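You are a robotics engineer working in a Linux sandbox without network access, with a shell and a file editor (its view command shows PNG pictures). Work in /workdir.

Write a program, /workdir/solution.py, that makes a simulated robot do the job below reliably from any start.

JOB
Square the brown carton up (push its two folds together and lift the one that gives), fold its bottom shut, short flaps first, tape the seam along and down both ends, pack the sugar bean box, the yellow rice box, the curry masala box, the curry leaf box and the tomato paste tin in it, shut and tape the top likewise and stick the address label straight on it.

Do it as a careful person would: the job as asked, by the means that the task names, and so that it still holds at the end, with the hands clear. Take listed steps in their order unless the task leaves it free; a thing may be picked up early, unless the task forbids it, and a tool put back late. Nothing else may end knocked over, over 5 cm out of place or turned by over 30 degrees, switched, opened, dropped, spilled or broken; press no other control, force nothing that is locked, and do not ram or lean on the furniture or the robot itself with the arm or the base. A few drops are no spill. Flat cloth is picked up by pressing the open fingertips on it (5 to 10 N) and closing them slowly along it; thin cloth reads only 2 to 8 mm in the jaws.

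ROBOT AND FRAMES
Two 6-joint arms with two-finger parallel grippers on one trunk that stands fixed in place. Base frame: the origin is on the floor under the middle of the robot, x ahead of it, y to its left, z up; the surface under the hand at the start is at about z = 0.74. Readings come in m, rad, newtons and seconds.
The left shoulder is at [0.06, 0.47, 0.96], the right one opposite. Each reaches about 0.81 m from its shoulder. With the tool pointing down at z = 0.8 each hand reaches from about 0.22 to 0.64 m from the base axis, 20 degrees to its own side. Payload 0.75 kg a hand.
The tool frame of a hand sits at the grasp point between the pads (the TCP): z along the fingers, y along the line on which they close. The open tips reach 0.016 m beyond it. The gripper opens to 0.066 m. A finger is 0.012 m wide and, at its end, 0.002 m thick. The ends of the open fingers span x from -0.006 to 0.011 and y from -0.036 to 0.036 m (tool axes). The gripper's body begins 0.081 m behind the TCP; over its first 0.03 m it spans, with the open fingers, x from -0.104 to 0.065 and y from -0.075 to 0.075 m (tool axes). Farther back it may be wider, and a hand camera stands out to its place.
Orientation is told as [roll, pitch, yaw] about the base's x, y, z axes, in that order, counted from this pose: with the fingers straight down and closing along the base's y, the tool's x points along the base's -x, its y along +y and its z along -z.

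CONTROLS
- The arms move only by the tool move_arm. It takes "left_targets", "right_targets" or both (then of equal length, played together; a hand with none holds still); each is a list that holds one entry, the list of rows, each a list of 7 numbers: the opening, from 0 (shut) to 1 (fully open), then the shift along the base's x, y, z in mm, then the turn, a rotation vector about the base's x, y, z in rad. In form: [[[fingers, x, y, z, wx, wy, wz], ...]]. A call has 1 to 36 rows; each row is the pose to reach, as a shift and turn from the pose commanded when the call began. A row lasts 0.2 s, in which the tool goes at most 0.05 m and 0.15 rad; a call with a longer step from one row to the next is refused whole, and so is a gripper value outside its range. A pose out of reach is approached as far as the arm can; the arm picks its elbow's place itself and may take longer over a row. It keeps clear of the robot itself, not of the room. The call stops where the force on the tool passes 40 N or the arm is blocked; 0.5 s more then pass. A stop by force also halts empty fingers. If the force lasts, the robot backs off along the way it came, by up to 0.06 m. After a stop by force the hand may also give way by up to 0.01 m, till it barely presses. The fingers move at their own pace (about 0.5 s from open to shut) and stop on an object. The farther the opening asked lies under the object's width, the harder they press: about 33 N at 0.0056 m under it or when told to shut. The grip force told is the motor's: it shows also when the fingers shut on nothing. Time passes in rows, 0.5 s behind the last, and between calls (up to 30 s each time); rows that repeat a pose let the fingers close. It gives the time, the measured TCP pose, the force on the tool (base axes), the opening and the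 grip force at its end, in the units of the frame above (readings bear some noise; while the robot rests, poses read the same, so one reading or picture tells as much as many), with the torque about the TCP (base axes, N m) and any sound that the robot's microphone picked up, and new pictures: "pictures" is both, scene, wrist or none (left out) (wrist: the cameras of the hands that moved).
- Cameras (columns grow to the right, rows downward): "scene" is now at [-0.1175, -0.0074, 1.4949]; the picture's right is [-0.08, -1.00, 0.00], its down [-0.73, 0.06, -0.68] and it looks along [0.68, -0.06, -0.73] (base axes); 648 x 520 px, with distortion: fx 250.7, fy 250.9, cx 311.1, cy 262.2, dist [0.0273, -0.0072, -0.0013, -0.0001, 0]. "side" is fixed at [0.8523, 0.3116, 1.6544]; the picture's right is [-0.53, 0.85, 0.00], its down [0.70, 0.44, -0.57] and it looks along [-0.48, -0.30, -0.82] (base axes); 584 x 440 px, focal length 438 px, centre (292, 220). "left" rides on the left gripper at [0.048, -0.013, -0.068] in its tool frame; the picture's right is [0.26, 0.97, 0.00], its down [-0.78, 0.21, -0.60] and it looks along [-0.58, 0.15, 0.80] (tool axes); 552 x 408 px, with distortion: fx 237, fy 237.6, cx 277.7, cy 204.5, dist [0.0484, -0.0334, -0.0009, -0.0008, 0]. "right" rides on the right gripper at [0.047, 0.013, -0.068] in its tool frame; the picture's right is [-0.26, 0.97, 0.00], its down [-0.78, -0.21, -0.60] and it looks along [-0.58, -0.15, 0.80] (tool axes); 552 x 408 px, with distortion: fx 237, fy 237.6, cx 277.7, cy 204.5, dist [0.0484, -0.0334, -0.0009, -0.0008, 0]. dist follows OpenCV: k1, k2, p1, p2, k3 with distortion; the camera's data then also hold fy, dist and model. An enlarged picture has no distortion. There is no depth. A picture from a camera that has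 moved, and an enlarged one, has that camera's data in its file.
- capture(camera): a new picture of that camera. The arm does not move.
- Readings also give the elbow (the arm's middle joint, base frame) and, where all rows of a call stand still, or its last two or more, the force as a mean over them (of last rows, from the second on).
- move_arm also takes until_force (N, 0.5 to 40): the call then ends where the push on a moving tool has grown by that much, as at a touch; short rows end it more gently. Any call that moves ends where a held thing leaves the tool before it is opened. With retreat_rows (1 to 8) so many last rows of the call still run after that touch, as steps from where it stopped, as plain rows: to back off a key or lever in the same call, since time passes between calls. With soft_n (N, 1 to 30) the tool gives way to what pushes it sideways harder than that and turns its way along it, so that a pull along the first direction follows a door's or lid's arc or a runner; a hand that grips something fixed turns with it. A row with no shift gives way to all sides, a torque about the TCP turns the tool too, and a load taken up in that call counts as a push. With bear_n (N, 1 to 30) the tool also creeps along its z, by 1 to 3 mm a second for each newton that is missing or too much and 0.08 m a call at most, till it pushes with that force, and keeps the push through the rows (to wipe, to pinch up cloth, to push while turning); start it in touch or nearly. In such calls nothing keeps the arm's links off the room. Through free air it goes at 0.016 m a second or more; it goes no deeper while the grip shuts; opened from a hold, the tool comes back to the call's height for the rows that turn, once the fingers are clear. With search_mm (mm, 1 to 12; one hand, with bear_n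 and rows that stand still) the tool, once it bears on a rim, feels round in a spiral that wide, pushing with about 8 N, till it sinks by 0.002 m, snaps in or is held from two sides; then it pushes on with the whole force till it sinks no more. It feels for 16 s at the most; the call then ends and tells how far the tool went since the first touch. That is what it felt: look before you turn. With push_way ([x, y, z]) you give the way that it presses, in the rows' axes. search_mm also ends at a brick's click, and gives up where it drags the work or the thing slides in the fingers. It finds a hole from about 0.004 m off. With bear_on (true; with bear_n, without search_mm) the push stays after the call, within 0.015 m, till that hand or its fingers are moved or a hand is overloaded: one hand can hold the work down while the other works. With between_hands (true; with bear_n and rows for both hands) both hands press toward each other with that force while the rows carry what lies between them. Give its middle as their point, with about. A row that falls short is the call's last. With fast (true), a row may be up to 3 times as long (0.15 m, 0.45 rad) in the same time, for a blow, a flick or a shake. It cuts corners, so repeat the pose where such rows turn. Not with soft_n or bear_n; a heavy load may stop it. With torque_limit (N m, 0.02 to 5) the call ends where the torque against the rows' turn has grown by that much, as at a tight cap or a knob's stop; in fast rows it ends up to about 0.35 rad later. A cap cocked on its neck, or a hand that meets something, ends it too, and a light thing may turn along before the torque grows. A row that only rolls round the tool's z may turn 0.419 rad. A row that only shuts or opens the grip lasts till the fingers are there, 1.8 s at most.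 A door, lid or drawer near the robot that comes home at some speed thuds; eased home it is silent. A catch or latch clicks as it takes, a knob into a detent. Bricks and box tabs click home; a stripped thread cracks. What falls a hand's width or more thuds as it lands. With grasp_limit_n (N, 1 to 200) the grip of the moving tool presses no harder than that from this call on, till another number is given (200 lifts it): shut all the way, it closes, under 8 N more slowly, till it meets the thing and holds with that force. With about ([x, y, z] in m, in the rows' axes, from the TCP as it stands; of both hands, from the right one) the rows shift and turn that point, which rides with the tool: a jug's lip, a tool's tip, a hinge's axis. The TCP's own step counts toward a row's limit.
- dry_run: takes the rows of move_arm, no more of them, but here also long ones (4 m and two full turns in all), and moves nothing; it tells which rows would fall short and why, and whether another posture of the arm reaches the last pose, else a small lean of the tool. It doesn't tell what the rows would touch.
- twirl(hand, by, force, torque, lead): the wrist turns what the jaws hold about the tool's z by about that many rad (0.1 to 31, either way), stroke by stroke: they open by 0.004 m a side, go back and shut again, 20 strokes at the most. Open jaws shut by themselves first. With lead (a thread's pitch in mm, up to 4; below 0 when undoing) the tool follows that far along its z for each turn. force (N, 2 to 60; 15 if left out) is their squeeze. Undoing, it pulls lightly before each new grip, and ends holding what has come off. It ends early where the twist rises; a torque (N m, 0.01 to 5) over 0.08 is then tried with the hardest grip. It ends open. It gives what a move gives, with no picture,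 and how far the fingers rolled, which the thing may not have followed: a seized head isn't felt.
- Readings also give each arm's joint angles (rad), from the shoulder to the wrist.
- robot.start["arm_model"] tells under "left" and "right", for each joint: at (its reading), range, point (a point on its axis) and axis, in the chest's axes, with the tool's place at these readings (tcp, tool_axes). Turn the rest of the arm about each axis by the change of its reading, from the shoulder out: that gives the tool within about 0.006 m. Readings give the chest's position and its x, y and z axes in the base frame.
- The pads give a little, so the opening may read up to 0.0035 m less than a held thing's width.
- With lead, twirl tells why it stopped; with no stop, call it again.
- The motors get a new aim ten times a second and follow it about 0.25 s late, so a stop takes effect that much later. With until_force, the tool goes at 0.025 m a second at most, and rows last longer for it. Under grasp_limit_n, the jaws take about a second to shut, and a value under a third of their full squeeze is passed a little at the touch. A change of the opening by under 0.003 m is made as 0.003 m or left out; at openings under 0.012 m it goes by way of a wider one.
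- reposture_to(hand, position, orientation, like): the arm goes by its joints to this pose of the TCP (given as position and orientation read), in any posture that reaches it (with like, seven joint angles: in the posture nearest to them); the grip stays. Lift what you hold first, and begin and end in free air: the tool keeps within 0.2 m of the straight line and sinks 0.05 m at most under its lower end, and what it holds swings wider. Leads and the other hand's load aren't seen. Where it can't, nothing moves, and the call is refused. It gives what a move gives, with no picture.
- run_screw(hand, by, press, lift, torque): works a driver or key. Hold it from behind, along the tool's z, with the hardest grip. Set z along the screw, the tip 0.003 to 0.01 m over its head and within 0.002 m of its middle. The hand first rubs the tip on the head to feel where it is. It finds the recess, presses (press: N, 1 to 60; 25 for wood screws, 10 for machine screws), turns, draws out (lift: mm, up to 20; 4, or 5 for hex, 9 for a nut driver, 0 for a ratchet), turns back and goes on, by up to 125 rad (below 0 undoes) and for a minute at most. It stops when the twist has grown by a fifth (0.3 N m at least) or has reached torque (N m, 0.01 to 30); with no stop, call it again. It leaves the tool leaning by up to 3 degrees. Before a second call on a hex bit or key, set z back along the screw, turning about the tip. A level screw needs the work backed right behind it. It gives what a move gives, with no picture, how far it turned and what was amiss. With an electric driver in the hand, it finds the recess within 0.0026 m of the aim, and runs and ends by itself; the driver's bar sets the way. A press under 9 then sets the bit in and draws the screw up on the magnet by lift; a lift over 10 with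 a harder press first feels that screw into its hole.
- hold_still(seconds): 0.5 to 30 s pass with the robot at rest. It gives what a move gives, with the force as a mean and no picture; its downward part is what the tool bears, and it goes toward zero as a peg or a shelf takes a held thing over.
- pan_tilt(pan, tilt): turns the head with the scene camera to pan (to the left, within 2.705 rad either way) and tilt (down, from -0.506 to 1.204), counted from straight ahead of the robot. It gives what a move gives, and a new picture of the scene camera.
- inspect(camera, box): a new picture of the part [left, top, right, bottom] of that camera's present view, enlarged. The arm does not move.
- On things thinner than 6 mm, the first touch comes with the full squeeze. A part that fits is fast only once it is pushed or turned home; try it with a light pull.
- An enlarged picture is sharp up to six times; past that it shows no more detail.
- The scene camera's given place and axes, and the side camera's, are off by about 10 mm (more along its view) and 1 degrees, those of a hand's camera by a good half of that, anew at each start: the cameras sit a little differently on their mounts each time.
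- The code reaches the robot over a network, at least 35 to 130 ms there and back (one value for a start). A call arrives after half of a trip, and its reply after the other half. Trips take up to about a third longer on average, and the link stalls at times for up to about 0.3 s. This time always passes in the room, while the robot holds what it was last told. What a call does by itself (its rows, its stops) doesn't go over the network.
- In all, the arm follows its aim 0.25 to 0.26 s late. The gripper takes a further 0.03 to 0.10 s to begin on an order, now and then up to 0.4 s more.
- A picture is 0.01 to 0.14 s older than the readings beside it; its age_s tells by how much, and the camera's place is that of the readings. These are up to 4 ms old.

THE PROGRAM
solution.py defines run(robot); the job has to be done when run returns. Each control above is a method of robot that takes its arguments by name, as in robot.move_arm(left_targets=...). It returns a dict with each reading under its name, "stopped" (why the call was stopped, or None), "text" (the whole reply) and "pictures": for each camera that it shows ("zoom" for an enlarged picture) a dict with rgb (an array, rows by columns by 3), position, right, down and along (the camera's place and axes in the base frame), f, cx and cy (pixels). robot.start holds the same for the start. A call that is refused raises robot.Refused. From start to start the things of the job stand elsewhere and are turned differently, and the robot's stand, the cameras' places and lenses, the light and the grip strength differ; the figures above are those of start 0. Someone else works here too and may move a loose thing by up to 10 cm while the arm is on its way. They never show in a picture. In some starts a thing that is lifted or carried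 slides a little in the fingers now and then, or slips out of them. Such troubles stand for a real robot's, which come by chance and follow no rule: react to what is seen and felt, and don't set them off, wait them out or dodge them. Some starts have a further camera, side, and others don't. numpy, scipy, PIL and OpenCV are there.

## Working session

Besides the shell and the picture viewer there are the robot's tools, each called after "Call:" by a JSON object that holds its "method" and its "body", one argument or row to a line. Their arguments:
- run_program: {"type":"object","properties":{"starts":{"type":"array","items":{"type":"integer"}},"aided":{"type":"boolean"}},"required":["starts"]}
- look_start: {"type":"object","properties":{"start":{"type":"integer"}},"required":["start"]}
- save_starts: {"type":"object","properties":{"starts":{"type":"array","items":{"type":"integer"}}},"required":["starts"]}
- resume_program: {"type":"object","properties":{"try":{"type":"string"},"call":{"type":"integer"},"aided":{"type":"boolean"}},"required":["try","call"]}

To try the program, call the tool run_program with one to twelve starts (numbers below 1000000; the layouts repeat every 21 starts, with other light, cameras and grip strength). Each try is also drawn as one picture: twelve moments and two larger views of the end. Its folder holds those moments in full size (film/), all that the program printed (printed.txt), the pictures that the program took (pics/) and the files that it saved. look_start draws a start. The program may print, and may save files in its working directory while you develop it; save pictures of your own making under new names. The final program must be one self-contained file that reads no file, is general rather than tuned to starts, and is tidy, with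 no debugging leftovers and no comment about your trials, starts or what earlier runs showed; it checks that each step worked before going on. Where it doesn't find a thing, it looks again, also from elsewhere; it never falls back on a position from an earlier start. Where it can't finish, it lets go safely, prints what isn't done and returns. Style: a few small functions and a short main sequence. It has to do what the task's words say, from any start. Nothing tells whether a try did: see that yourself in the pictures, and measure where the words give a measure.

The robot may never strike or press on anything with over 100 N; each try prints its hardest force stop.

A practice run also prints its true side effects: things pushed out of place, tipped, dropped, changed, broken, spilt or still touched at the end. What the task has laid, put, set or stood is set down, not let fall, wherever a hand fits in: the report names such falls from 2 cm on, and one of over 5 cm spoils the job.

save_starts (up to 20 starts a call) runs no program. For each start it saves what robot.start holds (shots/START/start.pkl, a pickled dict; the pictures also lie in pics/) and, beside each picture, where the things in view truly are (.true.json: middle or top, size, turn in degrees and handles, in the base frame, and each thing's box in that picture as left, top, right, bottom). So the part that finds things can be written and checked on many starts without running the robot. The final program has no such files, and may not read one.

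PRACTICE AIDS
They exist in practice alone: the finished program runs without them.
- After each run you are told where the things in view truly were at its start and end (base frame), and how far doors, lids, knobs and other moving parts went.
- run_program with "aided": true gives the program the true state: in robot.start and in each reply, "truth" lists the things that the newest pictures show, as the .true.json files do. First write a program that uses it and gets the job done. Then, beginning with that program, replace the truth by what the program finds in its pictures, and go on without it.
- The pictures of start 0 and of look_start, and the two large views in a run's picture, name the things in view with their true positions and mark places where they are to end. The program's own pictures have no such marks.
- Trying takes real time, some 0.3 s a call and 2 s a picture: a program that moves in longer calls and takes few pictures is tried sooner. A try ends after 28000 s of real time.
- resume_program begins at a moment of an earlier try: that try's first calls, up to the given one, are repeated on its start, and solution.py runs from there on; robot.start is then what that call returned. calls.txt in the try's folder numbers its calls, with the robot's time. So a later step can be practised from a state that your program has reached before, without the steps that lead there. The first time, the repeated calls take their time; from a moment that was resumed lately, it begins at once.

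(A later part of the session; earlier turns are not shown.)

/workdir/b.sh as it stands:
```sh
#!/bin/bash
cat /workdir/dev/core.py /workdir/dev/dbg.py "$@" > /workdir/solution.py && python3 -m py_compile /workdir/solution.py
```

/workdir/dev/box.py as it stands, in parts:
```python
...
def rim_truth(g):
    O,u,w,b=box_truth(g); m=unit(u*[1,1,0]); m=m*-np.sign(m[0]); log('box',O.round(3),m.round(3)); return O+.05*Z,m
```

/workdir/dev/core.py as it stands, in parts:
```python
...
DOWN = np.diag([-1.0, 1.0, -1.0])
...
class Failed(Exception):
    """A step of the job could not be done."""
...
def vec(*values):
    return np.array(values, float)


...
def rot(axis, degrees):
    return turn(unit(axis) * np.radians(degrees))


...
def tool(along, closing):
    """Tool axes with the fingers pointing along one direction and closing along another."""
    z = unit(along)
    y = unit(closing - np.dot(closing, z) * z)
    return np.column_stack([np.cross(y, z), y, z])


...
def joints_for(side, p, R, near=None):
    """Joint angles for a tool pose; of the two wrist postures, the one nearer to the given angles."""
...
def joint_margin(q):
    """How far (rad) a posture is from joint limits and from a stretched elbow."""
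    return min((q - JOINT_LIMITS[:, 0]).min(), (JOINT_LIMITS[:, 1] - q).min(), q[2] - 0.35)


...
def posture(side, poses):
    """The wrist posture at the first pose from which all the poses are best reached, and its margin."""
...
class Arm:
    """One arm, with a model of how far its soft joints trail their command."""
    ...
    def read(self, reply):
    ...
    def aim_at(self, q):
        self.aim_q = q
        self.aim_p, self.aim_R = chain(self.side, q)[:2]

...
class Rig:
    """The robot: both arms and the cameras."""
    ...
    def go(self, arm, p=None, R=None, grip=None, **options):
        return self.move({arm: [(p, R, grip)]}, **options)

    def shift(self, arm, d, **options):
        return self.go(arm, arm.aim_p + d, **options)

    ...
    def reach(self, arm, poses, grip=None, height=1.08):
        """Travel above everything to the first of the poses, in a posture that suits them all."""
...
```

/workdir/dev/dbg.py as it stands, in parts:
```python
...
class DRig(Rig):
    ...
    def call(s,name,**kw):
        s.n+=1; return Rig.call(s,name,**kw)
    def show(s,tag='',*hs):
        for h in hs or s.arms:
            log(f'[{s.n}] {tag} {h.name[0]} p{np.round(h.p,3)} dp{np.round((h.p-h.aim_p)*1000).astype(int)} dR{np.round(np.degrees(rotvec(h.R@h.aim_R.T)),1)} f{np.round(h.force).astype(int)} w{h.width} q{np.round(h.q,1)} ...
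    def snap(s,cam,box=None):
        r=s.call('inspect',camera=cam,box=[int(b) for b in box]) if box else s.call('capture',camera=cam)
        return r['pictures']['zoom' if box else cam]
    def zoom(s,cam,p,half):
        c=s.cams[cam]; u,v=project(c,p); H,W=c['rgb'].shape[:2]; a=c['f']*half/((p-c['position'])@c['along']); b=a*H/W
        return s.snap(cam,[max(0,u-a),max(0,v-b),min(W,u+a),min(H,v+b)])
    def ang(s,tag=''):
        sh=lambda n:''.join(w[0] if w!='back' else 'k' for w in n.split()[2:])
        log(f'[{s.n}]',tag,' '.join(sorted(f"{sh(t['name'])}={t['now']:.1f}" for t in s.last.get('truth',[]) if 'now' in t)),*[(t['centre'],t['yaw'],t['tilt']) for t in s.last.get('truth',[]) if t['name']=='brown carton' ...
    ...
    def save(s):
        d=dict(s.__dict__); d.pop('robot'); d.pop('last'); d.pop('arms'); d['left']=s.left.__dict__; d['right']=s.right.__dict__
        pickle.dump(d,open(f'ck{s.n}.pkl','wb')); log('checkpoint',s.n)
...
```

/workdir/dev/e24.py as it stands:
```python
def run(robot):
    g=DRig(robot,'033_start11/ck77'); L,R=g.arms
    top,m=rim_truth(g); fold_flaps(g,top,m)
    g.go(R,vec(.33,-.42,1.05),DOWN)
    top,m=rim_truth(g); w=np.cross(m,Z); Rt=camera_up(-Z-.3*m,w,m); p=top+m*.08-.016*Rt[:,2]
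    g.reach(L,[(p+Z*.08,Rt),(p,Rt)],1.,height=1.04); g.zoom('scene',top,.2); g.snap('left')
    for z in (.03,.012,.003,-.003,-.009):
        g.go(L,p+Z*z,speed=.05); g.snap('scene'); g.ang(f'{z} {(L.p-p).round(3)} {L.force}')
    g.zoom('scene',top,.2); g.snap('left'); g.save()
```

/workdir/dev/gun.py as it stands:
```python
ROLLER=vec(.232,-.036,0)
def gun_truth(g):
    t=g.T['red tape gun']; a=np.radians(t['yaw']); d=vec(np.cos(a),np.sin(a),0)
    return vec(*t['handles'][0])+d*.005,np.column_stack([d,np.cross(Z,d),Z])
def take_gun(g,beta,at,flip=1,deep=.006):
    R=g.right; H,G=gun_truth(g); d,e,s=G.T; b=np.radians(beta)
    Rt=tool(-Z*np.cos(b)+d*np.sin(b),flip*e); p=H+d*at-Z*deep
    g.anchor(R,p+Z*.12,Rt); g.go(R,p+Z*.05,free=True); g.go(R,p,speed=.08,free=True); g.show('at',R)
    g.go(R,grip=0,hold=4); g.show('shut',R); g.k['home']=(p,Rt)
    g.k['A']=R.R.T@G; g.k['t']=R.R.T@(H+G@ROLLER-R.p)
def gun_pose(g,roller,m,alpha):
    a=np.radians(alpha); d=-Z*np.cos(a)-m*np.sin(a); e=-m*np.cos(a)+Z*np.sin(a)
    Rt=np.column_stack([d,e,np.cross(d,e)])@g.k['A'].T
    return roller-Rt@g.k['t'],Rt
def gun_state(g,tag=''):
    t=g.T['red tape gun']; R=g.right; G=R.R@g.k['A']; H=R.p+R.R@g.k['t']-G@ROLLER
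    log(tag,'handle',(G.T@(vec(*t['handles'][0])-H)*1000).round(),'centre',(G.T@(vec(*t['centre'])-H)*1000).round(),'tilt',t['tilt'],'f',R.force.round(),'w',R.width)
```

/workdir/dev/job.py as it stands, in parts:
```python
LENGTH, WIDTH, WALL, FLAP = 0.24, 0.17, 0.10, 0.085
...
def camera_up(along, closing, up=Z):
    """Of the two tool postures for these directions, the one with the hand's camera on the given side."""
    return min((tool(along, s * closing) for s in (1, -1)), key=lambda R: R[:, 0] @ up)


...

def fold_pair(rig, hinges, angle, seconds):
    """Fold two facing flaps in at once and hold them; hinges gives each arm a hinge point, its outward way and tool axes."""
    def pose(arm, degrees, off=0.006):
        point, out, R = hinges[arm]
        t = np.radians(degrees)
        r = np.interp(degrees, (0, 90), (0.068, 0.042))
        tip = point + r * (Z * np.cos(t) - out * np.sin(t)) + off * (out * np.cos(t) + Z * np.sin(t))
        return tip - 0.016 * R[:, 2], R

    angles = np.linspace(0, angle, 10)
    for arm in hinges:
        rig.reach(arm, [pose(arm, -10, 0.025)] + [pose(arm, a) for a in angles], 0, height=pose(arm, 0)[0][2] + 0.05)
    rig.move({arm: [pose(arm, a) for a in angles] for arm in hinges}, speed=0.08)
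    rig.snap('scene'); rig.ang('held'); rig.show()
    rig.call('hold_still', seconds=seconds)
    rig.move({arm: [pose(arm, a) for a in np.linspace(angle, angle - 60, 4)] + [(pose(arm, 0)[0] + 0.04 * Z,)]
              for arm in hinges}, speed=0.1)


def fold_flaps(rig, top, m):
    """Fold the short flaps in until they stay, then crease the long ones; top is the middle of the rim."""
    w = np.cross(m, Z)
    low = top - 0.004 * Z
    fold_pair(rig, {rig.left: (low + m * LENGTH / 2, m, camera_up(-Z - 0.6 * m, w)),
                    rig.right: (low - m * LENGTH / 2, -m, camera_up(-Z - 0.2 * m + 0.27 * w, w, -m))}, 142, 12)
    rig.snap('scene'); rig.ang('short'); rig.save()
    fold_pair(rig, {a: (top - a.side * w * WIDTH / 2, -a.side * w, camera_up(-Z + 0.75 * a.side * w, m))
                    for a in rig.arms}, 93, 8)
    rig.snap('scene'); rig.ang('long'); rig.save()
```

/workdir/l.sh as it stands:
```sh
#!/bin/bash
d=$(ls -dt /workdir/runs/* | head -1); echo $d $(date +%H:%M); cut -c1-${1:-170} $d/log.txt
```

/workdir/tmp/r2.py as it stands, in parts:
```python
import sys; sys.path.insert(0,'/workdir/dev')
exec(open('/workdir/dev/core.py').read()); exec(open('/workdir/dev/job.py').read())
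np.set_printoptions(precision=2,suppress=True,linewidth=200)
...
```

View /workdir/tmp/m.png

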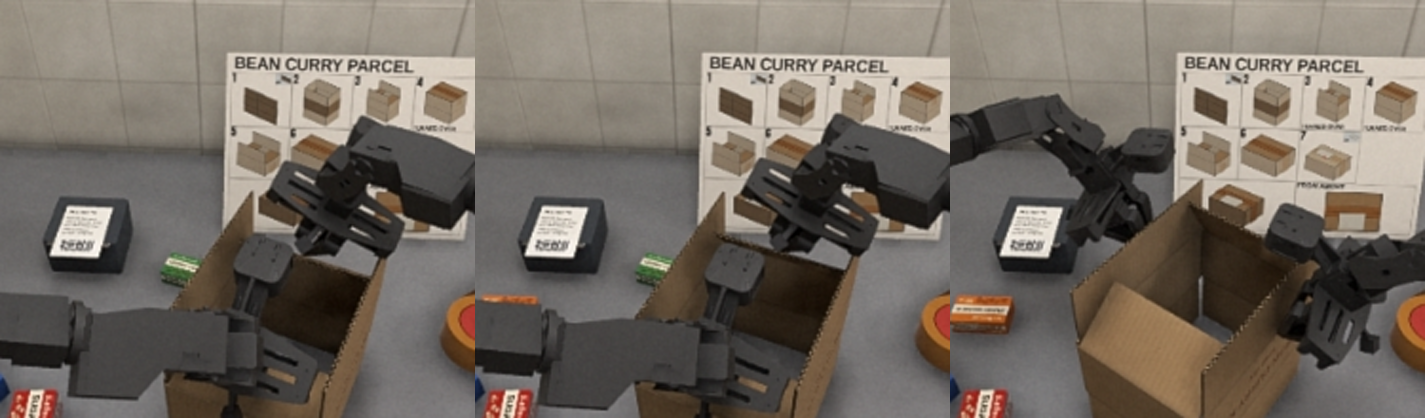

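```bash
cd /workdir
python3 - <<'E'
s=open('dev/job.py').read()
s=s[:s.index('def fold_pair')]
s+='''def fold_pair(rig, hinges, angle, seconds):
    """Fold two facing flaps in at once and hold them.

    hinges gives each arm a point of its hinge, the outward way, and the tool axes for an angle of the flap."""
    def pose(arm, degrees, off=0.005):
        point, out, axes = hinges[arm]
        t, R = np.radians(degrees), axes(degrees)
        r = np.interp(degrees, (55, 100), (0.07, 0.045))
        tip = point + r * (Z * np.cos(t) - out * np.sin(t)) + off * (out * np.cos(t) + Z * np.sin(t))
        return tip - 0.016 * R[:, 2], R

    angles = np.linspace(0, angle, 12)
    for arm in hinges:
        rig.reach(arm, [pose(arm, 0, 0.03)] + [pose(arm, a) for a in angles], 0, height=pose(arm, 0)[0][2] + 0.045)
    if not rig.move({arm: [pose(arm, a) for a in angles] for arm in hinges}, speed=0.08):
        raise Failed('a hand was stopped while folding')
    rig.snap('scene'); rig.ang('held'); rig.show()
    rig.call('hold_still', seconds=seconds)
    rig.move({arm: [pose(arm, a) for a in np.linspace(angle, 30, 6)] + [(pose(arm, 0)[0] + 0.04 * Z,)]
              for arm in hinges}, speed=0.1)


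def fold_flaps(rig, top, m):
    """Fold the short flaps in until they stay, then crease the long ones; top is the middle of the rim."""
    w = np.cross(m, Z)
    low = top - 0.004 * Z

    def far(angle):
        lean = np.interp(angle, (0, 45, 90), (0.2, 0.33, 0.4)) * m - np.interp(angle, (0, 15, 45), (0.35, 0.3, 0)) * w
        return camera_up(-Z - lean, w, -m)

    fold_pair(rig, {rig.left: (low + m * LENGTH / 2, m, lambda _: camera_up(-Z - 0.6 * m, w, m)),
                    rig.right: (low - m * LENGTH / 2, -m, far)}, 142, 12)
    rig.snap('scene'); rig.ang('short'); rig.save(); top,m=rim_truth(rig); w=np.cross(m,Z)
    fold_pair(rig, {a: (top - a.side * w * WIDTH / 2, -a.side * w, lambda _, a=a: camera_up(-Z + 0.8 * a.side * w, m, -a.side * w))
                    for a in rig.arms}, 93, 8)
    rig.snap('scene'); rig.ang('long'); rig.save()
'''
open('dev/job.py','w').write(s)
E
cat > dev/fake.py <<'E'
# offline reach check: python3 dev/fake.py  (exec this, then call job functions with FakeRig())
import builtins
def log(*a): print(*a)
class FakeRobot:
    Refused=RuntimeError
class FakeRig(Rig):
    def __init__(s):
        s.left,s.right=Arm('left',-1),Arm('right',1); s.arms=(s.left,s.right); s.k={}; s.worst=9; s.robot=FakeRobot()
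        for a in s.arms: s.anchor(a,vec(.33,-.42*a.side,1.05),DOWN,np.zeros(6)+[.2,0,1.5,0,1.5,0]); a.force=np.zeros(3); a.width=.003
    def put(s,a,q):
        a.aim_at(q); a.q=q; a.p,a.R=a.aim_p,a.aim_R; m=joint_margin(q)
        if m<s.worst: s.worst=m; s.where=(a.name,a.p.round(3),q.round(2))
    def anchor(s,a,p=None,R=None,like=None): s.put(a,joints_for(a.side,a.aim_p if p is None else p,a.aim_R if R is None else R,a.q if like is None else like))
    def play(s,rows,**o):
        for a in rows:
            for q,g,w in rows[a]: s.put(a,q); a.grip=g
        return True
    def move(s,paths,**o): o['free']=False; return Rig.move(s,paths,**o)
    def settle(s,*a,**k): pass
    def __getattr__(s,n):
        if n in('call','snap','ang','show','save','zoom','thing'): return lambda *a,**k:None
        raise AttributeError(n)
E
cat > tmp/r3.py <<'E'
for f in ('core','fake','job'): exec(open(f'/workdir/dev/{f}.py').read())
for cx,cy in ((.343,-.02),(.39,-.04)):
  for z in (.926,.844):
    g=FakeRig(); top=vec(cx,cy,z); m=rot(Z,-20)@-X; rim_truth=lambda g:(top,m)
    try: fold_flaps(g,top,m); print(cx,z,round(g.worst,2),g.where)
    except Failed as e: print(cx,z,e)
E
python3 tmp/r3.py; ./b.sh dev/gun.py dev/box.py dev/job.py dev/e24.py
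```

```text
Traceback (most recent call last):
  File "/workdir/tmp/r3.py", line 5, in <module>
    try: fold_flaps(g,top,m); print(cx,z,round(g.worst,2),g.where)
         ~~~~~~~~~~^^^^^^^^^
  File "<string>", line 74, in fold_flaps
  File "<string>", line 60, in fold_pair
  File "<string>", line 236, in call
AttributeError: 'FakeRobot' object has no attribute 'hold_still'
```

```bash
cd /workdir && sed -i 's/    def settle(s,\*a,\*\*k): pass/    def settle(s,*a,**k): pass\n    def call(s,*a,**k): pass/' dev/fake.py && python3 tmp/r3.py
```

```text
0.343 0.926 0.34 ('right', array([ 0.456, -0.067,  1.047]), array([ 0.87,  0.64,  0.69, -0.21,  1.58,  1.17]))
0.343 0.844 0.42 ('right', array([ 0.42 , -0.048,  0.822]), array([ 0.99,  0.8 ,  1.17, -0.41,  1.11,  1.52]))
0.39 0.926 0.05 ('right', array([ 0.503, -0.087,  1.047]), array([ 0.78,  0.8 ,  0.4 , -0.19,  1.69,  1.06]))
0.39 0.844 0.37 ('right', array([ 0.467, -0.068,  0.822]), array([ 0.9 ,  0.85,  1.09, -0.4 ,  1.12,  1.41]))
```

Call:
{"method": "resume_program", "body": {
  "try": "033_start11",
  "call": 77,
  "aided": true
}}

```text
start 11: the program crashed; ended at 172 s after 19 calls; force stops 0; side effects: pk carton back bottom is still touched; pk carton front bottom is still touched; picture: runs/035_start11/film.png
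truly, at the start (base frame, m): brown carton middle [0.376, 0.075, 0.742], turned -90.0 degrees; sugar bean box middle [0.261, 0.299, 0.761], turned -174.0 degrees; brown carton inside top [0.331, 0.075, 0.828], turned -90.0 degrees; yellow rice box middle [0.339, 0.416, 0.761], turned -121.0 degrees; curry masala box middle [0.463, 0.358, 0.755], turned 91.0 degrees; curry leaf box middle [0.564, 0.127, 0.754], turned -107.0 degrees; tomato paste tin middle [0.271, -0.285, 0.759], turned -90.0 degrees; address label middle [0.591, 0.3, 0.815], turned -90.0 degrees; brown carton back wall middle [0.376, -0.095, 0.752], turned to 178.0 degrees (shut 90.0, open 0.0); brown carton back bottom flap middle [0.282, -0.095, 0.752], turned to 0.0 degrees (shut 90.0, open 0.0); brown carton right bottom flap middle [0.286, -0.13, 0.745], turned to -0.0 degrees (shut 90.0, open 0.0); brown carton back top flap middle [0.47, -0.095, 0.752], turned to 0.0 degrees (shut 90.0, open 0.0); brown carton right top flap middle [0.466, -0.13, 0.745], turned to -0.0 degrees (shut 90.0, open 0.0); brown carton front bottom flap middle [0.282, 0.075, 0.742], turned to 0.0 degrees (shut 90.0, open 0.0); brown carton left wall middle [0.376, 0.11, 0.749], turned to 2.0 degrees (shut 90.0, open 0.0); brown carton left bottom flap middle [0.286, 0.11, 0.749], turned to 0.0 degrees (shut 90.0, open 0.0)
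truly, at the end (base frame, m): brown carton middle [0.29, -0.027, 0.876], turned -40.0 degrees; sugar bean box middle [0.261, 0.299, 0.761], turned -174.0 degrees; brown carton inside top [0.346, 0.039, 0.921], turned -40.0 degrees; yellow rice box middle [0.339, 0.416, 0.761], turned -121.0 degrees; curry masala box middle [0.463, 0.358, 0.755], turned 91.0 degrees; tomato paste tin middle [0.271, -0.285, 0.759], turned -90.0 degrees; address label middle [0.591, 0.3, 0.815], turned -90.0 degrees; brown carton back bottom flap middle [0.398, 0.095, 0.969], turned to 14.4 degrees (shut 90.0, open 0.0); brown carton front bottom flap middle [0.293, -0.023, 0.97], turned to 6.2 degrees (shut 90.0, open 0.0); brown carton right bottom flap middle [0.408, -0.012, 0.926], turned to 86.9 degrees (shut 90.0, open 0.0); brown carton back wall middle [0.405, 0.103, 0.876], turned to 91.2 degrees (shut 90.0, open 0.0); brown carton left bottom flap middle [0.286, 0.089, 0.932], turned to 78.1 degrees (shut 90.0, open 0.0); brown carton right wall middle [0.44, -0.041, 0.876], turned to 88.9 degrees (shut 90.0, open 0.0); brown carton front top flap middle [0.289, -0.028, 0.783], turned to -1.1 degrees (shut 90.0, open 0.0); brown carton left wall middle [0.255, 0.117, 0.876], turned to 88.9 degrees (shut 90.0, open 0.0); brown carton back top flap middle [0.405, 0.103, 0.783], turned to 0.6 degrees (shut 90.0, open 0.0)
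truly, parts that move: brown carton back wall turns from 90 (shut) to 0 (open) degrees: 178 at the start, 91 to 178 on the way, 91.2 at the end; brown carton back bottom flap turns from 90 (shut) to 0 (open) degrees: 0 at the start, -1.5 to 14.5 on the way, 14.4 at the end; brown carton right bottom flap turns from 90 (shut) to 0 (open) degrees: -0 at the start, -0 to 143.7 on the way, 86.9 at the end; brown carton back top flap turns from 90 (shut) to 0 (open) degrees: 0 at the start, -1.5 to 0.7 on the way, 0.6 at the end; brown carton right top flap turns from 90 (shut) to 0 (open) degrees: -0 at the start, -0 to -0 on the way, 0 at the end; brown carton front bottom flap turns from 90 (shut) to 0 (open) degrees: 0 at the start, -1.5 to 6.2 on the way, 6.2 at the end; brown carton left wall turns from 90 (shut) to 0 (open) degrees: 2 at the start, 2 to 89 on the way, 88.9 at the end; brown carton left bottom flap turns from 90 (shut) to 0 (open) degrees: 0 at the start, -0.1 to 127.9 on the way, 78.1 at the end
Traceback (most recent call last):
  File "solution.py", line 588, in run
    top,m=rim_truth(g); fold_flaps(g,top,m)
                        ~~~~~~~~~~^^^^^^^^^
  File "solution.py", line 583, in fold_flaps
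    fold_pair(rig, {a: (top - a.side * w * WIDTH / 2, -a.side * w, lambda _, a=a: camera_up(-Z + 0.8 * a.side * w, m, -a.side * w))
    ~~~~~~~~~^^^^^^^^^^^^^^^^^^^^^^^^^^^^^^^^^^^^^^^^^^^^^^^^^^^^^^^^^^^^^^^^^^^^^^^^^^^^^^^^^^^^^^^^^^^^^^^^^^^^^^^^^^^^^^^^^^^^^^
  File "solution.py", line 564, in fold_pair
    raise Failed('a hand was stopped while folding')
<run_path>.Failed: a hand was stopped while folding
```

```bash
cd /workdir && ./l.sh 200
```

```text
/workdir/runs/035_start11 01:03
box [ 0.343 -0.02   0.876] [-0.931  0.366 -0.   ]
[87] held fbf=-1.5 kw=92.3 lbf=124.3 ltf=-0.0 lw=87.7 rbf=138.6 rtf=0.0 rw=87.7 ([0.301, -0.092, 0.876], -21.0, 90)
[87]  l p[0.256 0.014 0.91 ] dp[ 3 -1  7] dR[-0.6 -0.9  0. ] f[ 1 -2  5] w0.0 q[ 1.3  0.4  1.7 -0.6  0.8 -1.8]
[87]  r p[ 0.415 -0.047  0.907] dp[-5  4  3] dR[0.3 0.4 0.5] f[-3  2  6] w0.0 q[ 1.   0.7  1.1 -0.4  1.3  1.5]
[90] short fbf=-1.5 kbf=-1.5 kw=92.3 lbf=77.2 ltf=-0.0 lw=87.7 rbf=88.7 rtf=0.0 rw=87.7 ([0.303, -0.095, 0.876], -21.0, 90)
checkpoint 90
box [ 0.337 -0.015  0.876] [-0.93   0.369 -0.   ]
[96]  STOP stopped in row 10 (left hand): the arm was blocked (hand on something outside); the commanded pose is now the measured one
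```

```bash
cd /workdir
cat > dev/e25.py <<'E'
def run(robot):
    g=DRig(robot,'035_start11/ck90'); L,R=g.arms
    top,m=rim_truth(g); w=np.cross(m,Z)
    def pose(a,deg,off=.005,r=.065):
        out=-a.side*w; Rt=camera_up(-Z-.8*out,m); t=np.radians(deg)
        return top+out*.085+m*.02+r*(Z*np.cos(t)-out*np.sin(t))+off*(out*np.cos(t)+Z*np.sin(t))-.016*Rt[:,2],Rt
    for a in g.arms: g.reach(a,[pose(a,0,.03),pose(a,90)],1.,height=1.05)
    g.move({a:[pose(a,0,.012)] for a in g.arms},speed=.05,free=True); g.settle(L,R)
    for d in (0,6,12,18,24,30,38,46,55):
        ok=g.move({a:[pose(a,d)] for a in g.arms},speed=.03,hold=3); g.snap('scene'); g.ang(f'{d} {(L.force@w).round()} {(R.force@w).round()}')
        if d==18: g.zoom('scene',top+m*.05,.12)
        if not ok or abs(L.force@w)+abs(R.force@w)>50: break
    g.zoom('scene',top+m*.05,.12)
E
./b.sh dev/gun.py dev/box.py dev/job.py dev/e25.py
```

```text
(no output)
```

Call:
{"method": "resume_program", "body": {
  "try": "035_start11",
  "call": 90,
  "aided": true
}}

```text
start 11: the program ran to its end; ended at 185 s after 24 calls; force stops 0; side effects: pk carton back bottom is still touched; pk carton front bottom is still touched; picture: runs/036_start11/film.png
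truly, at the start (base frame, m): brown carton middle [0.376, 0.075, 0.742], turned -90.0 degrees; sugar bean box middle [0.261, 0.299, 0.761], turned -174.0 degrees; brown carton inside top [0.331, 0.075, 0.828], turned -90.0 degrees; yellow rice box middle [0.339, 0.416, 0.761], turned -121.0 degrees; curry masala box middle [0.463, 0.358, 0.755], turned 91.0 degrees; curry leaf box middle [0.564, 0.127, 0.754], turned -107.0 degrees; tomato paste tin middle [0.271, -0.285, 0.759], turned -90.0 degrees; address label middle [0.591, 0.3, 0.815], turned -90.0 degrees; brown carton back wall middle [0.376, -0.095, 0.752], turned to 178.0 degrees (shut 90.0, open 0.0); brown carton back bottom flap middle [0.282, -0.095, 0.752], turned to 0.0 degrees (shut 90.0, open 0.0); brown carton right bottom flap middle [0.286, -0.13, 0.745], turned to -0.0 degrees (shut 90.0, open 0.0); brown carton back top flap middle [0.47, -0.095, 0.752], turned to 0.0 degrees (shut 90.0, open 0.0); brown carton right top flap middle [0.466, -0.13, 0.745], turned to -0.0 degrees (shut 90.0, open 0.0); brown carton front bottom flap middle [0.282, 0.075, 0.742], turned to 0.0 degrees (shut 90.0, open 0.0); brown carton left wall middle [0.376, 0.11, 0.749], turned to 2.0 degrees (shut 90.0, open 0.0); brown carton left bottom flap middle [0.286, 0.11, 0.749], turned to 0.0 degrees (shut 90.0, open 0.0)
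truly, at the end (base frame, m): brown carton middle [0.313, -0.084, 0.876], turned -21.0 degrees; sugar bean box middle [0.261, 0.299, 0.761], turned -174.0 degrees; brown carton inside top [0.344, -0.003, 0.921], turned -21.0 degrees; yellow rice box middle [0.339, 0.416, 0.761], turned -121.0 degrees; curry masala box middle [0.463, 0.358, 0.755], turned 91.0 degrees; curry leaf box middle [0.564, 0.127, 0.754], turned -107.0 degrees; tomato paste tin middle [0.271, -0.285, 0.759], turned -90.0 degrees; address label middle [0.591, 0.3, 0.815], turned -90.0 degrees; brown carton front bottom flap middle [0.316, -0.076, 0.969], turned to 12.1 degrees (shut 90.0, open 0.0); brown carton back bottom flap middle [0.372, 0.068, 0.968], turned to 14.3 degrees (shut 90.0, open 0.0); brown carton left bottom flap middle [0.27, 0.025, 0.931], turned to 78.7 degrees (shut 90.0, open 0.0); brown carton back wall middle [0.376, 0.078, 0.876], turned to 90.3 degrees (shut 90.0, open 0.0); brown carton right bottom flap middle [0.418, -0.031, 0.925], turned to 86.9 degrees (shut 90.0, open 0.0); brown carton left wall middle [0.231, 0.041, 0.876], turned to 89.7 degrees (shut 90.0, open 0.0); brown carton right wall middle [0.458, -0.047, 0.876], turned to 89.7 degrees (shut 90.0, open 0.0); brown carton front top flap middle [0.312, -0.087, 0.783], turned to -3.7 degrees (shut 90.0, open 0.0)
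truly, parts that move: brown carton back wall turns from 90 (shut) to 0 (open) degrees: 178 at the start, 90.1 to 178 on the way, 90.3 at the end; brown carton back bottom flap turns from 90 (shut) to 0 (open) degrees: 0 at the start, -1.5 to 14.3 on the way, 14.3 at the end; brown carton right bottom flap turns from 90 (shut) to 0 (open) degrees: -0 at the start, -0 to 143.7 on the way, 86.9 at the end; brown carton back top flap turns from 90 (shut) to 0 (open) degrees: 0 at the start, -1.5 to 0.7 on the way, 0.7 at the end; brown carton right top flap turns from 90 (shut) to 0 (open) degrees: -0 at the start, -0 to -0 on the way, 0 at the end; brown carton front bottom flap turns from 90 (shut) to 0 (open) degrees: 0 at the start, -1.5 to 12.1 on the way, 12.1 at the end; brown carton left wall turns from 90 (shut) to 0 (open) degrees: 2 at the start, 2 to 89.9 on the way, 89.7 at the end; brown carton left bottom flap turns from 90 (shut) to 0 (open) degrees: 0 at the start, -0.1 to 127.9 on the way, 78.7 at the end
```

```bash
cd /workdir && ./l.sh 200
```

```text
/workdir/runs/036_start11 01:06
box [ 0.337 -0.015  0.876] [-0.93   0.369 -0.   ]
[102] 0 2.0 -6.0 fbf=0.2 ftf=-0.0 kbf=-0.1 kw=92.3 lbf=77.2 lw=87.7 rbf=87.9 rw=87.7 ([0.302, -0.093, 0.876], -21.0, 90)
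[104] 6 4.0 -7.0 fbf=4.7 ftf=-0.0 kbf=4.6 kw=91.4 lbf=77.3 lw=88.6 rbf=87.0 rw=88.6 ([0.304, -0.093, 0.876], -22.0, 90)
[106] 12 6.0 -10.0 fbf=9.4 ftf=-0.0 kbf=9.3 kw=90.4 lbf=77.4 lw=89.6 rbf=87.0 rw=89.6 ([0.308, -0.093, 0.876], -22.0, 90)
[108] 18 13.0 -15.0 fbf=11.7 ftf=-0.2 kbf=11.6 kw=90.1 lbf=77.7 lw=89.9 rbf=86.9 rw=89.9 ([0.31, -0.092, 0.876], -21.0, 90)
[111] 24 19.0 -25.0 fbf=12.0 ftf=-1.7 kbf=12.8 kw=90.1 lbf=78.1 lw=89.8 rbf=86.9 rw=89.8 ([0.311, -0.088, 0.876], -21.0, 90)
[113] 30 26.0 -32.0 fbf=12.1 ftf=-3.7 kbf=14.3 kw=90.3 lbf=78.6 lw=89.7 rbf=86.9 rw=89.7 ([0.313, -0.084, 0.876], -21.0, 90)
```

```bash
cd /workdir
python3 - <<'E'
s=open('dev/job.py').read()
s=s.replace("(0.2, 0.33, 0.4))","(0.2, 0.33, 0.25))")
s=s.replace("lambda _: camera_up(-Z - 0.6 * m, w, m))","lambda angle: camera_up(-Z - np.interp(angle, (60, 130), (0.5, 0.1)) * m, w, m))")
s=s.replace("-m, far)}, 142, 12)","-m, far)}, 162, 8)")
s=s.replace("r = np.interp(degrees, (55, 100), (0.07, 0.045))","r = np.interp(degrees, (55, 100), (0.07, 0.045))")
open('dev/job.py','w').write(s)
E
python3 tmp/r3.py; ./b.sh dev/gun.py dev/box.py dev/job.py dev/e24.py
```

```text
0.343 0.926 0.34 ('right', array([ 0.456, -0.067,  1.047]), array([ 0.87,  0.64,  0.69, -0.21,  1.58,  1.17]))
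0.343 0.844 0.38 ('right', array([ 0.435, -0.053,  0.814]), array([ 0.92,  0.84,  1.09, -0.26,  1.15,  1.37]))
0.39 0.926 0.05 ('right', array([ 0.503, -0.087,  1.047]), array([ 0.78,  0.8 ,  0.4 , -0.19,  1.69,  1.06]))
0.39 0.844 0.32 ('right', array([ 0.482, -0.073,  0.814]), array([ 0.83,  0.9 ,  0.97, -0.25,  1.18,  1.27]))
```

Call:
{"method": "resume_program", "body": {
  "try": "033_start11",
  "call": 77,
  "aided": true
}}

```text
start 11: the program ran to its end; ended at 195 s after 42 calls; force stops 0; side effects: pk carton back bottom is still touched; pk carton front bottom is still touched; picture: runs/037_start11/film.png
truly, at the start (base frame, m): brown carton middle [0.376, 0.075, 0.742], turned -90.0 degrees; sugar bean box middle [0.261, 0.299, 0.761], turned -174.0 degrees; brown carton inside top [0.331, 0.075, 0.828], turned -90.0 degrees; yellow rice box middle [0.339, 0.416, 0.761], turned -121.0 degrees; curry masala box middle [0.463, 0.358, 0.755], turned 91.0 degrees; curry leaf box middle [0.564, 0.127, 0.754], turned -107.0 degrees; tomato paste tin middle [0.271, -0.285, 0.759], turned -90.0 degrees; address label middle [0.591, 0.3, 0.815], turned -90.0 degrees; brown carton back wall middle [0.376, -0.095, 0.752], turned to 178.0 degrees (shut 90.0, open 0.0); brown carton back bottom flap middle [0.282, -0.095, 0.752], turned to 0.0 degrees (shut 90.0, open 0.0); brown carton right bottom flap middle [0.286, -0.13, 0.745], turned to -0.0 degrees (shut 90.0, open 0.0); brown carton back top flap middle [0.47, -0.095, 0.752], turned to 0.0 degrees (shut 90.0, open 0.0); brown carton right top flap middle [0.466, -0.13, 0.745], turned to -0.0 degrees (shut 90.0, open 0.0); brown carton front bottom flap middle [0.282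, 0.075, 0.742], turned to 0.0 degrees (shut 90.0, open 0.0); brown carton left wall middle [0.376, 0.11, 0.749], turned to 2.0 degrees (shut 90.0, open 0.0); brown carton left bottom flap middle [0.286, 0.11, 0.749], turned to 0.0 degrees (shut 90.0, open 0.0)
truly, at the end (base frame, m): brown carton middle [0.308, -0.089, 0.876], turned -23.0 degrees; sugar bean box middle [0.261, 0.299, 0.761], turned -174.0 degrees; brown carton inside top [0.341, -0.009, 0.921], turned -23.0 degrees; yellow rice box middle [0.339, 0.416, 0.761], turned -121.0 degrees; curry masala box middle [0.463, 0.358, 0.755], turned 91.0 degrees; curry leaf box middle [0.564, 0.127, 0.754], turned -107.0 degrees; tomato paste tin middle [0.271, -0.285, 0.759], turned -90.0 degrees; address label middle [0.591, 0.3, 0.815], turned -90.0 degrees; brown carton left bottom flap middle [0.271, 0.019, 0.923], turned to 89.6 degrees (shut 90.0, open 0.0); brown carton left wall middle [0.232, 0.037, 0.876], turned to 87.7 degrees (shut 90.0, open 0.0); brown carton front bottom flap middle [0.324, -0.049, 0.93], turned to 85.7 degrees (shut 90.0, open 0.0); brown carton back bottom flap middle [0.364, 0.029, 0.929], turned to 87.0 degrees (shut 90.0, open 0.0); brown carton back wall middle [0.38, 0.069, 0.876], turned to 92.3 degrees (shut 90.0, open 0.0); brown carton left top flap middle [0.232, 0.037, 0.787], turned to -0.0 degrees (shut 90.0, open 0.0); brown carton right bottom flap middle [0.417, -0.039, 0.92], turned to 94.0 degrees (shut 90.0, open 0.0); brown carton front top flap middle [0.308, -0.088, 0.783], turned to 1.0 degrees (shut 90.0, open 0.0)
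truly, parts that move: brown carton back wall turns from 90 (shut) to 0 (open) degrees: 178 at the start, 91 to 178 on the way, 92.3 at the end; brown carton back bottom flap turns from 90 (shut) to 0 (open) degrees: 0 at the start, -1.4 to 87 on the way, 87 at the end; brown carton right bottom flap turns from 90 (shut) to 0 (open) degrees: -0 at the start, -0 to 155.3 on the way, 94 at the end; brown carton back top flap turns from 90 (shut) to 0 (open) degrees: 0 at the start, -1.5 to 1.5 on the way, 0.6 at the end; brown carton right top flap turns from 90 (shut) to 0 (open) degrees: -0 at the start, -0 to -0 on the way, 0 at the end; brown carton front bottom flap turns from 90 (shut) to 0 (open) degrees: 0 at the start, -1.4 to 86.3 on the way, 85.7 at the end; brown carton left wall turns from 90 (shut) to 0 (open) degrees: 2 at the start, 2 to 89 on the way, 87.7 at the end; brown carton left bottom flap turns from 90 (shut) to 0 (open) degrees: 0 at the start, -0.1 to 146 on the way, 89.6 at the end
```

```bash
cd /workdir && ./l.sh 200
```

```text
/workdir/runs/037_start11 01:09
box [ 0.343 -0.02   0.876] [-0.931  0.366 -0.   ]
[87] held fbf=-1.4 kbf=-1.4 kw=92.4 lbf=144.9 ltf=-0.0 lw=87.6 rbf=153.2 rtf=0.0 rw=87.6 ([0.304, -0.091, 0.876], -21.0, 90)
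[87]  l p[0.253 0.018 0.902] dp[6 0 5] dR[-0.5 -0.7  0.1] f[ 5 -8  3] w0.0 q[ 1.2  0.5  1.4 -0.1  1.2 -2.3]
[87]  r p[ 0.428 -0.048  0.9  ] dp[-6  8  4] dR[0.6 0.5 1. ] f[-9 -5  1] w0.0 q[ 0.9  0.7  1.  -0.2  1.4  1.3]
[90] short fbf=-1.4 kbf=-1.4 kw=92.3 lbf=97.8 ltf=-0.0 lw=87.7 rbf=98.5 rtf=0.0 rw=87.7 ([0.309, -0.092, 0.876], -22.0, 90)
checkpoint 90
box [ 0.344 -0.012  0.876] [-0.924  0.383 -0.   ]
[97] held fbf=83.5 ftf=1.0 kbf=76.5 kw=91.8 lbf=89.6 lw=88.2 rbf=94.0 rw=88.2 ([0.308, -0.089, 0.876], -23.0, 90)
[97]  l p[0.36  0.025 0.955] dp[-2 -5 14] dR[-1.8 -0.3  0.4] f[ 1 -4  8] w0.0 q[0.8 0.5 1.4 0.7 1.1 1.6]
[97]  r p[ 0.328 -0.05   0.949] dp[1 5 8] dR[ 2.3 -0.7  0.4] f[2 4 9] w0.0 q[0.9 0.2 1.9 0.4 0.4 2.5]
[100] long fbf=50.0 ftf=1.0 kbf=45.7 kw=92.3 lbf=88.9 lw=87.7 rbf=94.0 rw=87.7 ([0.308, -0.089, 0.876], -23.0, 90)
checkpoint 100
box [ 0.344 -0.01   0.876] [-0.917  0.4   -0.   ]
[109] 0.03 [0.001 0.    0.036] [-0.1 -1.8  6.8] fbf=59.1 ftf=1.0 kbf=56.6 kw=92.3 lbf=89.0 ltf=-0.0 lw=87.7 rbf=94.0 ([0.308, -0.089, 0.876], -23.0, 90)
[111] 0.012 [ 0.001 -0.001  0.023] [-0.8 -1.4 10. ] fbf=69.9 ftf=1.0 kbf=69.1 kw=92.3 lbf=89.3 ltf=-0.0 lw=87.7 rbf=94.0 ([0.308, -0.089, 0.876], -23.0, 90)
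[113] 0.003 [ 0.001 -0.002  0.016] [ 0.1 -1.3 12. ] fbf=75.5 ftf=1.0 kbf=75.9 kw=92.3 lbf=89.4 ltf=-0.0 lw=87.7 rbf=94.0 ([0.308, -0.089, 0.876], -23.0, 90)
[115] -0.003 [ 0.001 -0.002  0.011] [-0.5 -1.3 12.4] fbf=80.1 ftf=1.0 kbf=81.0 kw=92.3 lbf=89.5 ltf=-0.0 lw=87.7 rbf=94.0 ([0.308, -0.089, 0.876], -23.0, 90)
[117] -0.009 [ 0.    -0.003  0.006] [-0.2 -1.4 11. ] fbf=85.6 ftf=1.0 kbf=87.0 kw=92.3 lbf=89.6 ltf=-0.0 lw=87.7 rbf=94.0 ([0.308, -0.089, 0.876], -23.0, 90)
checkpoint 119
```

```bash
cd /workdir && cat >> dev/gun.py <<'E'
def gun_measure(g):
    """re-estimate the pivot of the gun in the hand from truth"""
    g.snap('scene'); t=g.T['red tape gun']; R=g.right
    A0,t0,c0,h0=g.k['gun0']; obs=[R.R.T@(vec(*t['centre'])-R.p),R.R.T@(vec(*t['handles'][0])-R.p)]
    f=lambda x:np.r_[rot(Y,x[0])@c0+x[1:]-obs[0],rot(Y,x[0])@h0+x[1:]-obs[1],x[1:]*.05]
    x=least_squares(f,np.zeros(4)).x; g.k['A']=rot(Y,x[0])@A0; g.k['t']=rot(Y,x[0])@t0+x[1:]; log('pivot',x.round(4),np.abs(f(x)).max().round(4))
def take_gun2(g,beta=28,at=.045,deep=.006):
    R=g.right; g.snap('scene'); H,G=gun_truth(g); d,e,s=G.T; b=np.radians(beta); t=g.T['red tape gun']
    Rt=tool(-Z*np.cos(b)+d*np.sin(b),e); p=H+d*at-Z*deep
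    g.reach(R,[(p+Z*.06,Rt),(p,Rt)],1.,height=1.); g.go(R,p,speed=.08,free=True); g.settle(R)
    g.go(R,grip=0,hold=4); g.show('shut',R); g.k['home']=(p,Rt); loc=lambda v:R.R.T@(vec(*v)-R.p)
    g.k['A']=R.R.T@G; g.k['t']=loc(H+G@ROLLER); g.k['gun0']=(g.k['A'],g.k['t'],loc(t['centre']),loc(t['handles'][0]))
    R.load=(4.,loc(t['centre'])); g.go(R,p+Z*.12,speed=.1); gun_measure(g)
def tape_way(top,m,press=.004):
    """roller centres and lean"""
    r=.0125-press; far=top-m*.122+Z*.0025; near=top+m*.122+Z*.0025
    arc=lambda c,a:c+r*(Z*np.cos(np.radians(a))+m*np.sin(np.radians(a)))
    return dict(off=(far-m*.04-Z*.055,5),start=(far-m*r-Z*.055,5),up=(far-m*r-Z*.02,5),c1=(arc(far,-90),5),c2=(arc(far,-45),10),c3=(arc(far,0),15),mid=(arc(far,0)+m*.09,20),
      late=(arc(near,0)-m*.07,35),e1=(arc(near,0),52),e2=(arc(near,45),55),e3=(arc(near,90),55),down=(arc(near,90)-Z*.055,55))
E
cat > dev/e26.py <<'E'
def run(robot):
    g=DRig(robot,'037_start11/ck119'); L,R=g.arms
    top,m=rim_truth(g); g.shift(L,-Z*.005,speed=.03)
    take_gun2(g); W=tape_way(top,m); P={k:gun_pose(g,v[0],m,v[1]) for k,v in W.items()}
    log(posture(1,list(P.values())),R.q)
    g.go(R,R.aim_p+Z*.12); g.move({R:[(P['off'][0]+vec(0,-.14,.03),P['off'][1])]},speed=.12,spin=.5); gun_measure(g); P={k:gun_pose(g,v[0],m,v[1]) for k,v in W.items()}
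    g.go(R,*P['off'],speed=.1,free=True); g.settle(R); gun_measure(g); g.save(); P={k:gun_pose(g,v[0],m,v[1]) for k,v in W.items()}
    for k in ('start','up','c1','c2','c3','mid'):
        g.go(R,*P[k],speed=.04,hold=2); roller=R.p+R.R@g.k['t']; g.zoom('scene',roller,.12); g.ang(k); log('   ',((roller-W[k][0])*1000).round(),R.force,L.force,[t['name'] for t in g.last['truth'] if 'tape' in t['name']])
    g.snap('left'); g.snap('right'); g.save()
E
./b.sh dev/gun.py dev/box.py dev/job.py dev/e26.py
```

```text
(no output)
```

Call:
{"method": "resume_program", "body": {
  "try": "037_start11",
  "call": 119,
  "aided": true
}}

```text
start 11: the program crashed; ended at 196 s after 3 calls; force stops 0; side effects: pk carton back bottom is still touched; pk carton front bottom is still touched; picture: runs/038_start11/film.png
truly, at the start (base frame, m): brown carton middle [0.376, 0.075, 0.742], turned -90.0 degrees; sugar bean box middle [0.261, 0.299, 0.761], turned -174.0 degrees; brown carton inside top [0.331, 0.075, 0.828], turned -90.0 degrees; yellow rice box middle [0.339, 0.416, 0.761], turned -121.0 degrees; curry masala box middle [0.463, 0.358, 0.755], turned 91.0 degrees; curry leaf box middle [0.564, 0.127, 0.754], turned -107.0 degrees; tomato paste tin middle [0.271, -0.285, 0.759], turned -90.0 degrees; address label middle [0.591, 0.3, 0.815], turned -90.0 degrees; brown carton back wall middle [0.376, -0.095, 0.752], turned to 178.0 degrees (shut 90.0, open 0.0); brown carton back bottom flap middle [0.282, -0.095, 0.752], turned to 0.0 degrees (shut 90.0, open 0.0); brown carton right bottom flap middle [0.286, -0.13, 0.745], turned to -0.0 degrees (shut 90.0, open 0.0); brown carton back top flap middle [0.47, -0.095, 0.752], turned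 to 0.0 degrees (shut 90.0, open 0.0); brown carton right top flap middle [0.466, -0.13, 0.745], turned to -0.0 degrees (shut 90.0, open 0.0); brown carton front bottom flap middle [0.282, 0.075, 0.742], turned to 0.0 degrees (shut 90.0, open 0.0); brown carton left wall middle [0.376, 0.11, 0.749], turned to 2.0 degrees (shut 90.0, open 0.0); brown carton left bottom flap middle [0.286, 0.11, 0.749], turned to 0.0 degrees (shut 90.0, open 0.0)
truly, at the end (base frame, m): brown carton middle [0.307, -0.089, 0.876], turned -23.0 degrees; sugar bean box middle [0.261, 0.299, 0.761], turned -174.0 degrees; brown carton inside top [0.341, -0.009, 0.921], turned -23.0 degrees; yellow rice box middle [0.339, 0.416, 0.761], turned -121.0 degrees; curry masala box middle [0.463, 0.358, 0.755], turned 91.0 degrees; curry leaf box middle [0.564, 0.127, 0.754], turned -107.0 degrees; tomato paste tin middle [0.271, -0.285, 0.759], turned -90.0 degrees; address label middle [0.591, 0.3, 0.815], turned -90.0 degrees; brown carton left bottom flap middle [0.271, 0.018, 0.923], turned to 90.1 degrees (shut 90.0, open 0.0); brown carton left wall middle [0.231, 0.037, 0.876], turned to 87.7 degrees (shut 90.0, open 0.0); brown carton front bottom flap middle [0.324, -0.049, 0.928], turned to 89.1 degrees (shut 90.0, open 0.0); brown carton back bottom flap middle [0.364, 0.029, 0.927], turned to 90.3 degrees (shut 90.0, open 0.0); brown carton back wall middle [0.38, 0.068, 0.876], turned to 92.3 degrees (shut 90.0, open 0.0); brown carton left top flap middle [0.231, 0.037, 0.787], turned to -0.0 degrees (shut 90.0, open 0.0); brown carton right bottom flap middle [0.417, -0.039, 0.92], turned to 94.0 degrees (shut 90.0, open 0.0); brown carton front top flap middle [0.308, -0.088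, 0.783], turned to 1.2 degrees (shut 90.0, open 0.0)
truly, parts that move: brown carton back wall turns from 90 (shut) to 0 (open) degrees: 178 at the start, 91 to 178 on the way, 92.3 at the end; brown carton back bottom flap turns from 90 (shut) to 0 (open) degrees: 0 at the start, -1.4 to 90.3 on the way, 90.3 at the end; brown carton right bottom flap turns from 90 (shut) to 0 (open) degrees: -0 at the start, -0 to 155.3 on the way, 94 at the end; brown carton back top flap turns from 90 (shut) to 0 (open) degrees: 0 at the start, -1.5 to 1.5 on the way, 0.6 at the end; brown carton right top flap turns from 90 (shut) to 0 (open) degrees: -0 at the start, -0 to -0 on the way, 0 at the end; brown carton front bottom flap turns from 90 (shut) to 0 (open) degrees: 0 at the start, -1.4 to 89.1 on the way, 89.1 at the end; brown carton left wall turns from 90 (shut) to 0 (open) degrees: 2 at the start, 2 to 89 on the way, 87.7 at the end; brown carton left bottom flap turns from 90 (shut) to 0 (open) degrees: 0 at the start, -0.1 to 146 on the way, 90.1 at the end
Traceback (most recent call last):
  File "solution.py", line 608, in run
    take_gun2(g); W=tape_way(top,m); P={k:gun_pose(g,v[0],m,v[1]) for k,v in W.items()}
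    ~~~~~~~~~^^^
  File "solution.py", line 473, in take_gun2
    g.reach(R,[(p+Z*.06,Rt),(p,Rt)],1.,height=1.); g.go(R,p,speed=.08,free=True); g.settle(R)
    ~~~~~~~^^^^^^^^^^^^^^^^^^^^^^^^^^^^^^^^^^^^^^
  File "solution.py", line 318, in reach
    raise Failed(f'the {arm.name} hand cannot reach {np.round(p, 2)}')
<run_path>.Failed: the right hand cannot reach [ 0.38 -0.36  0.82]
```

```bash
cd /workdir && ./l.sh 200; ls runs/038*/pics | tail -18 | grep png
```

```text
/workdir/runs/038_start11 01:10
box [ 0.344 -0.01   0.876] [-0.917  0.4   -0.   ]
148_left.png
149_scene.png
151_scene.png
```

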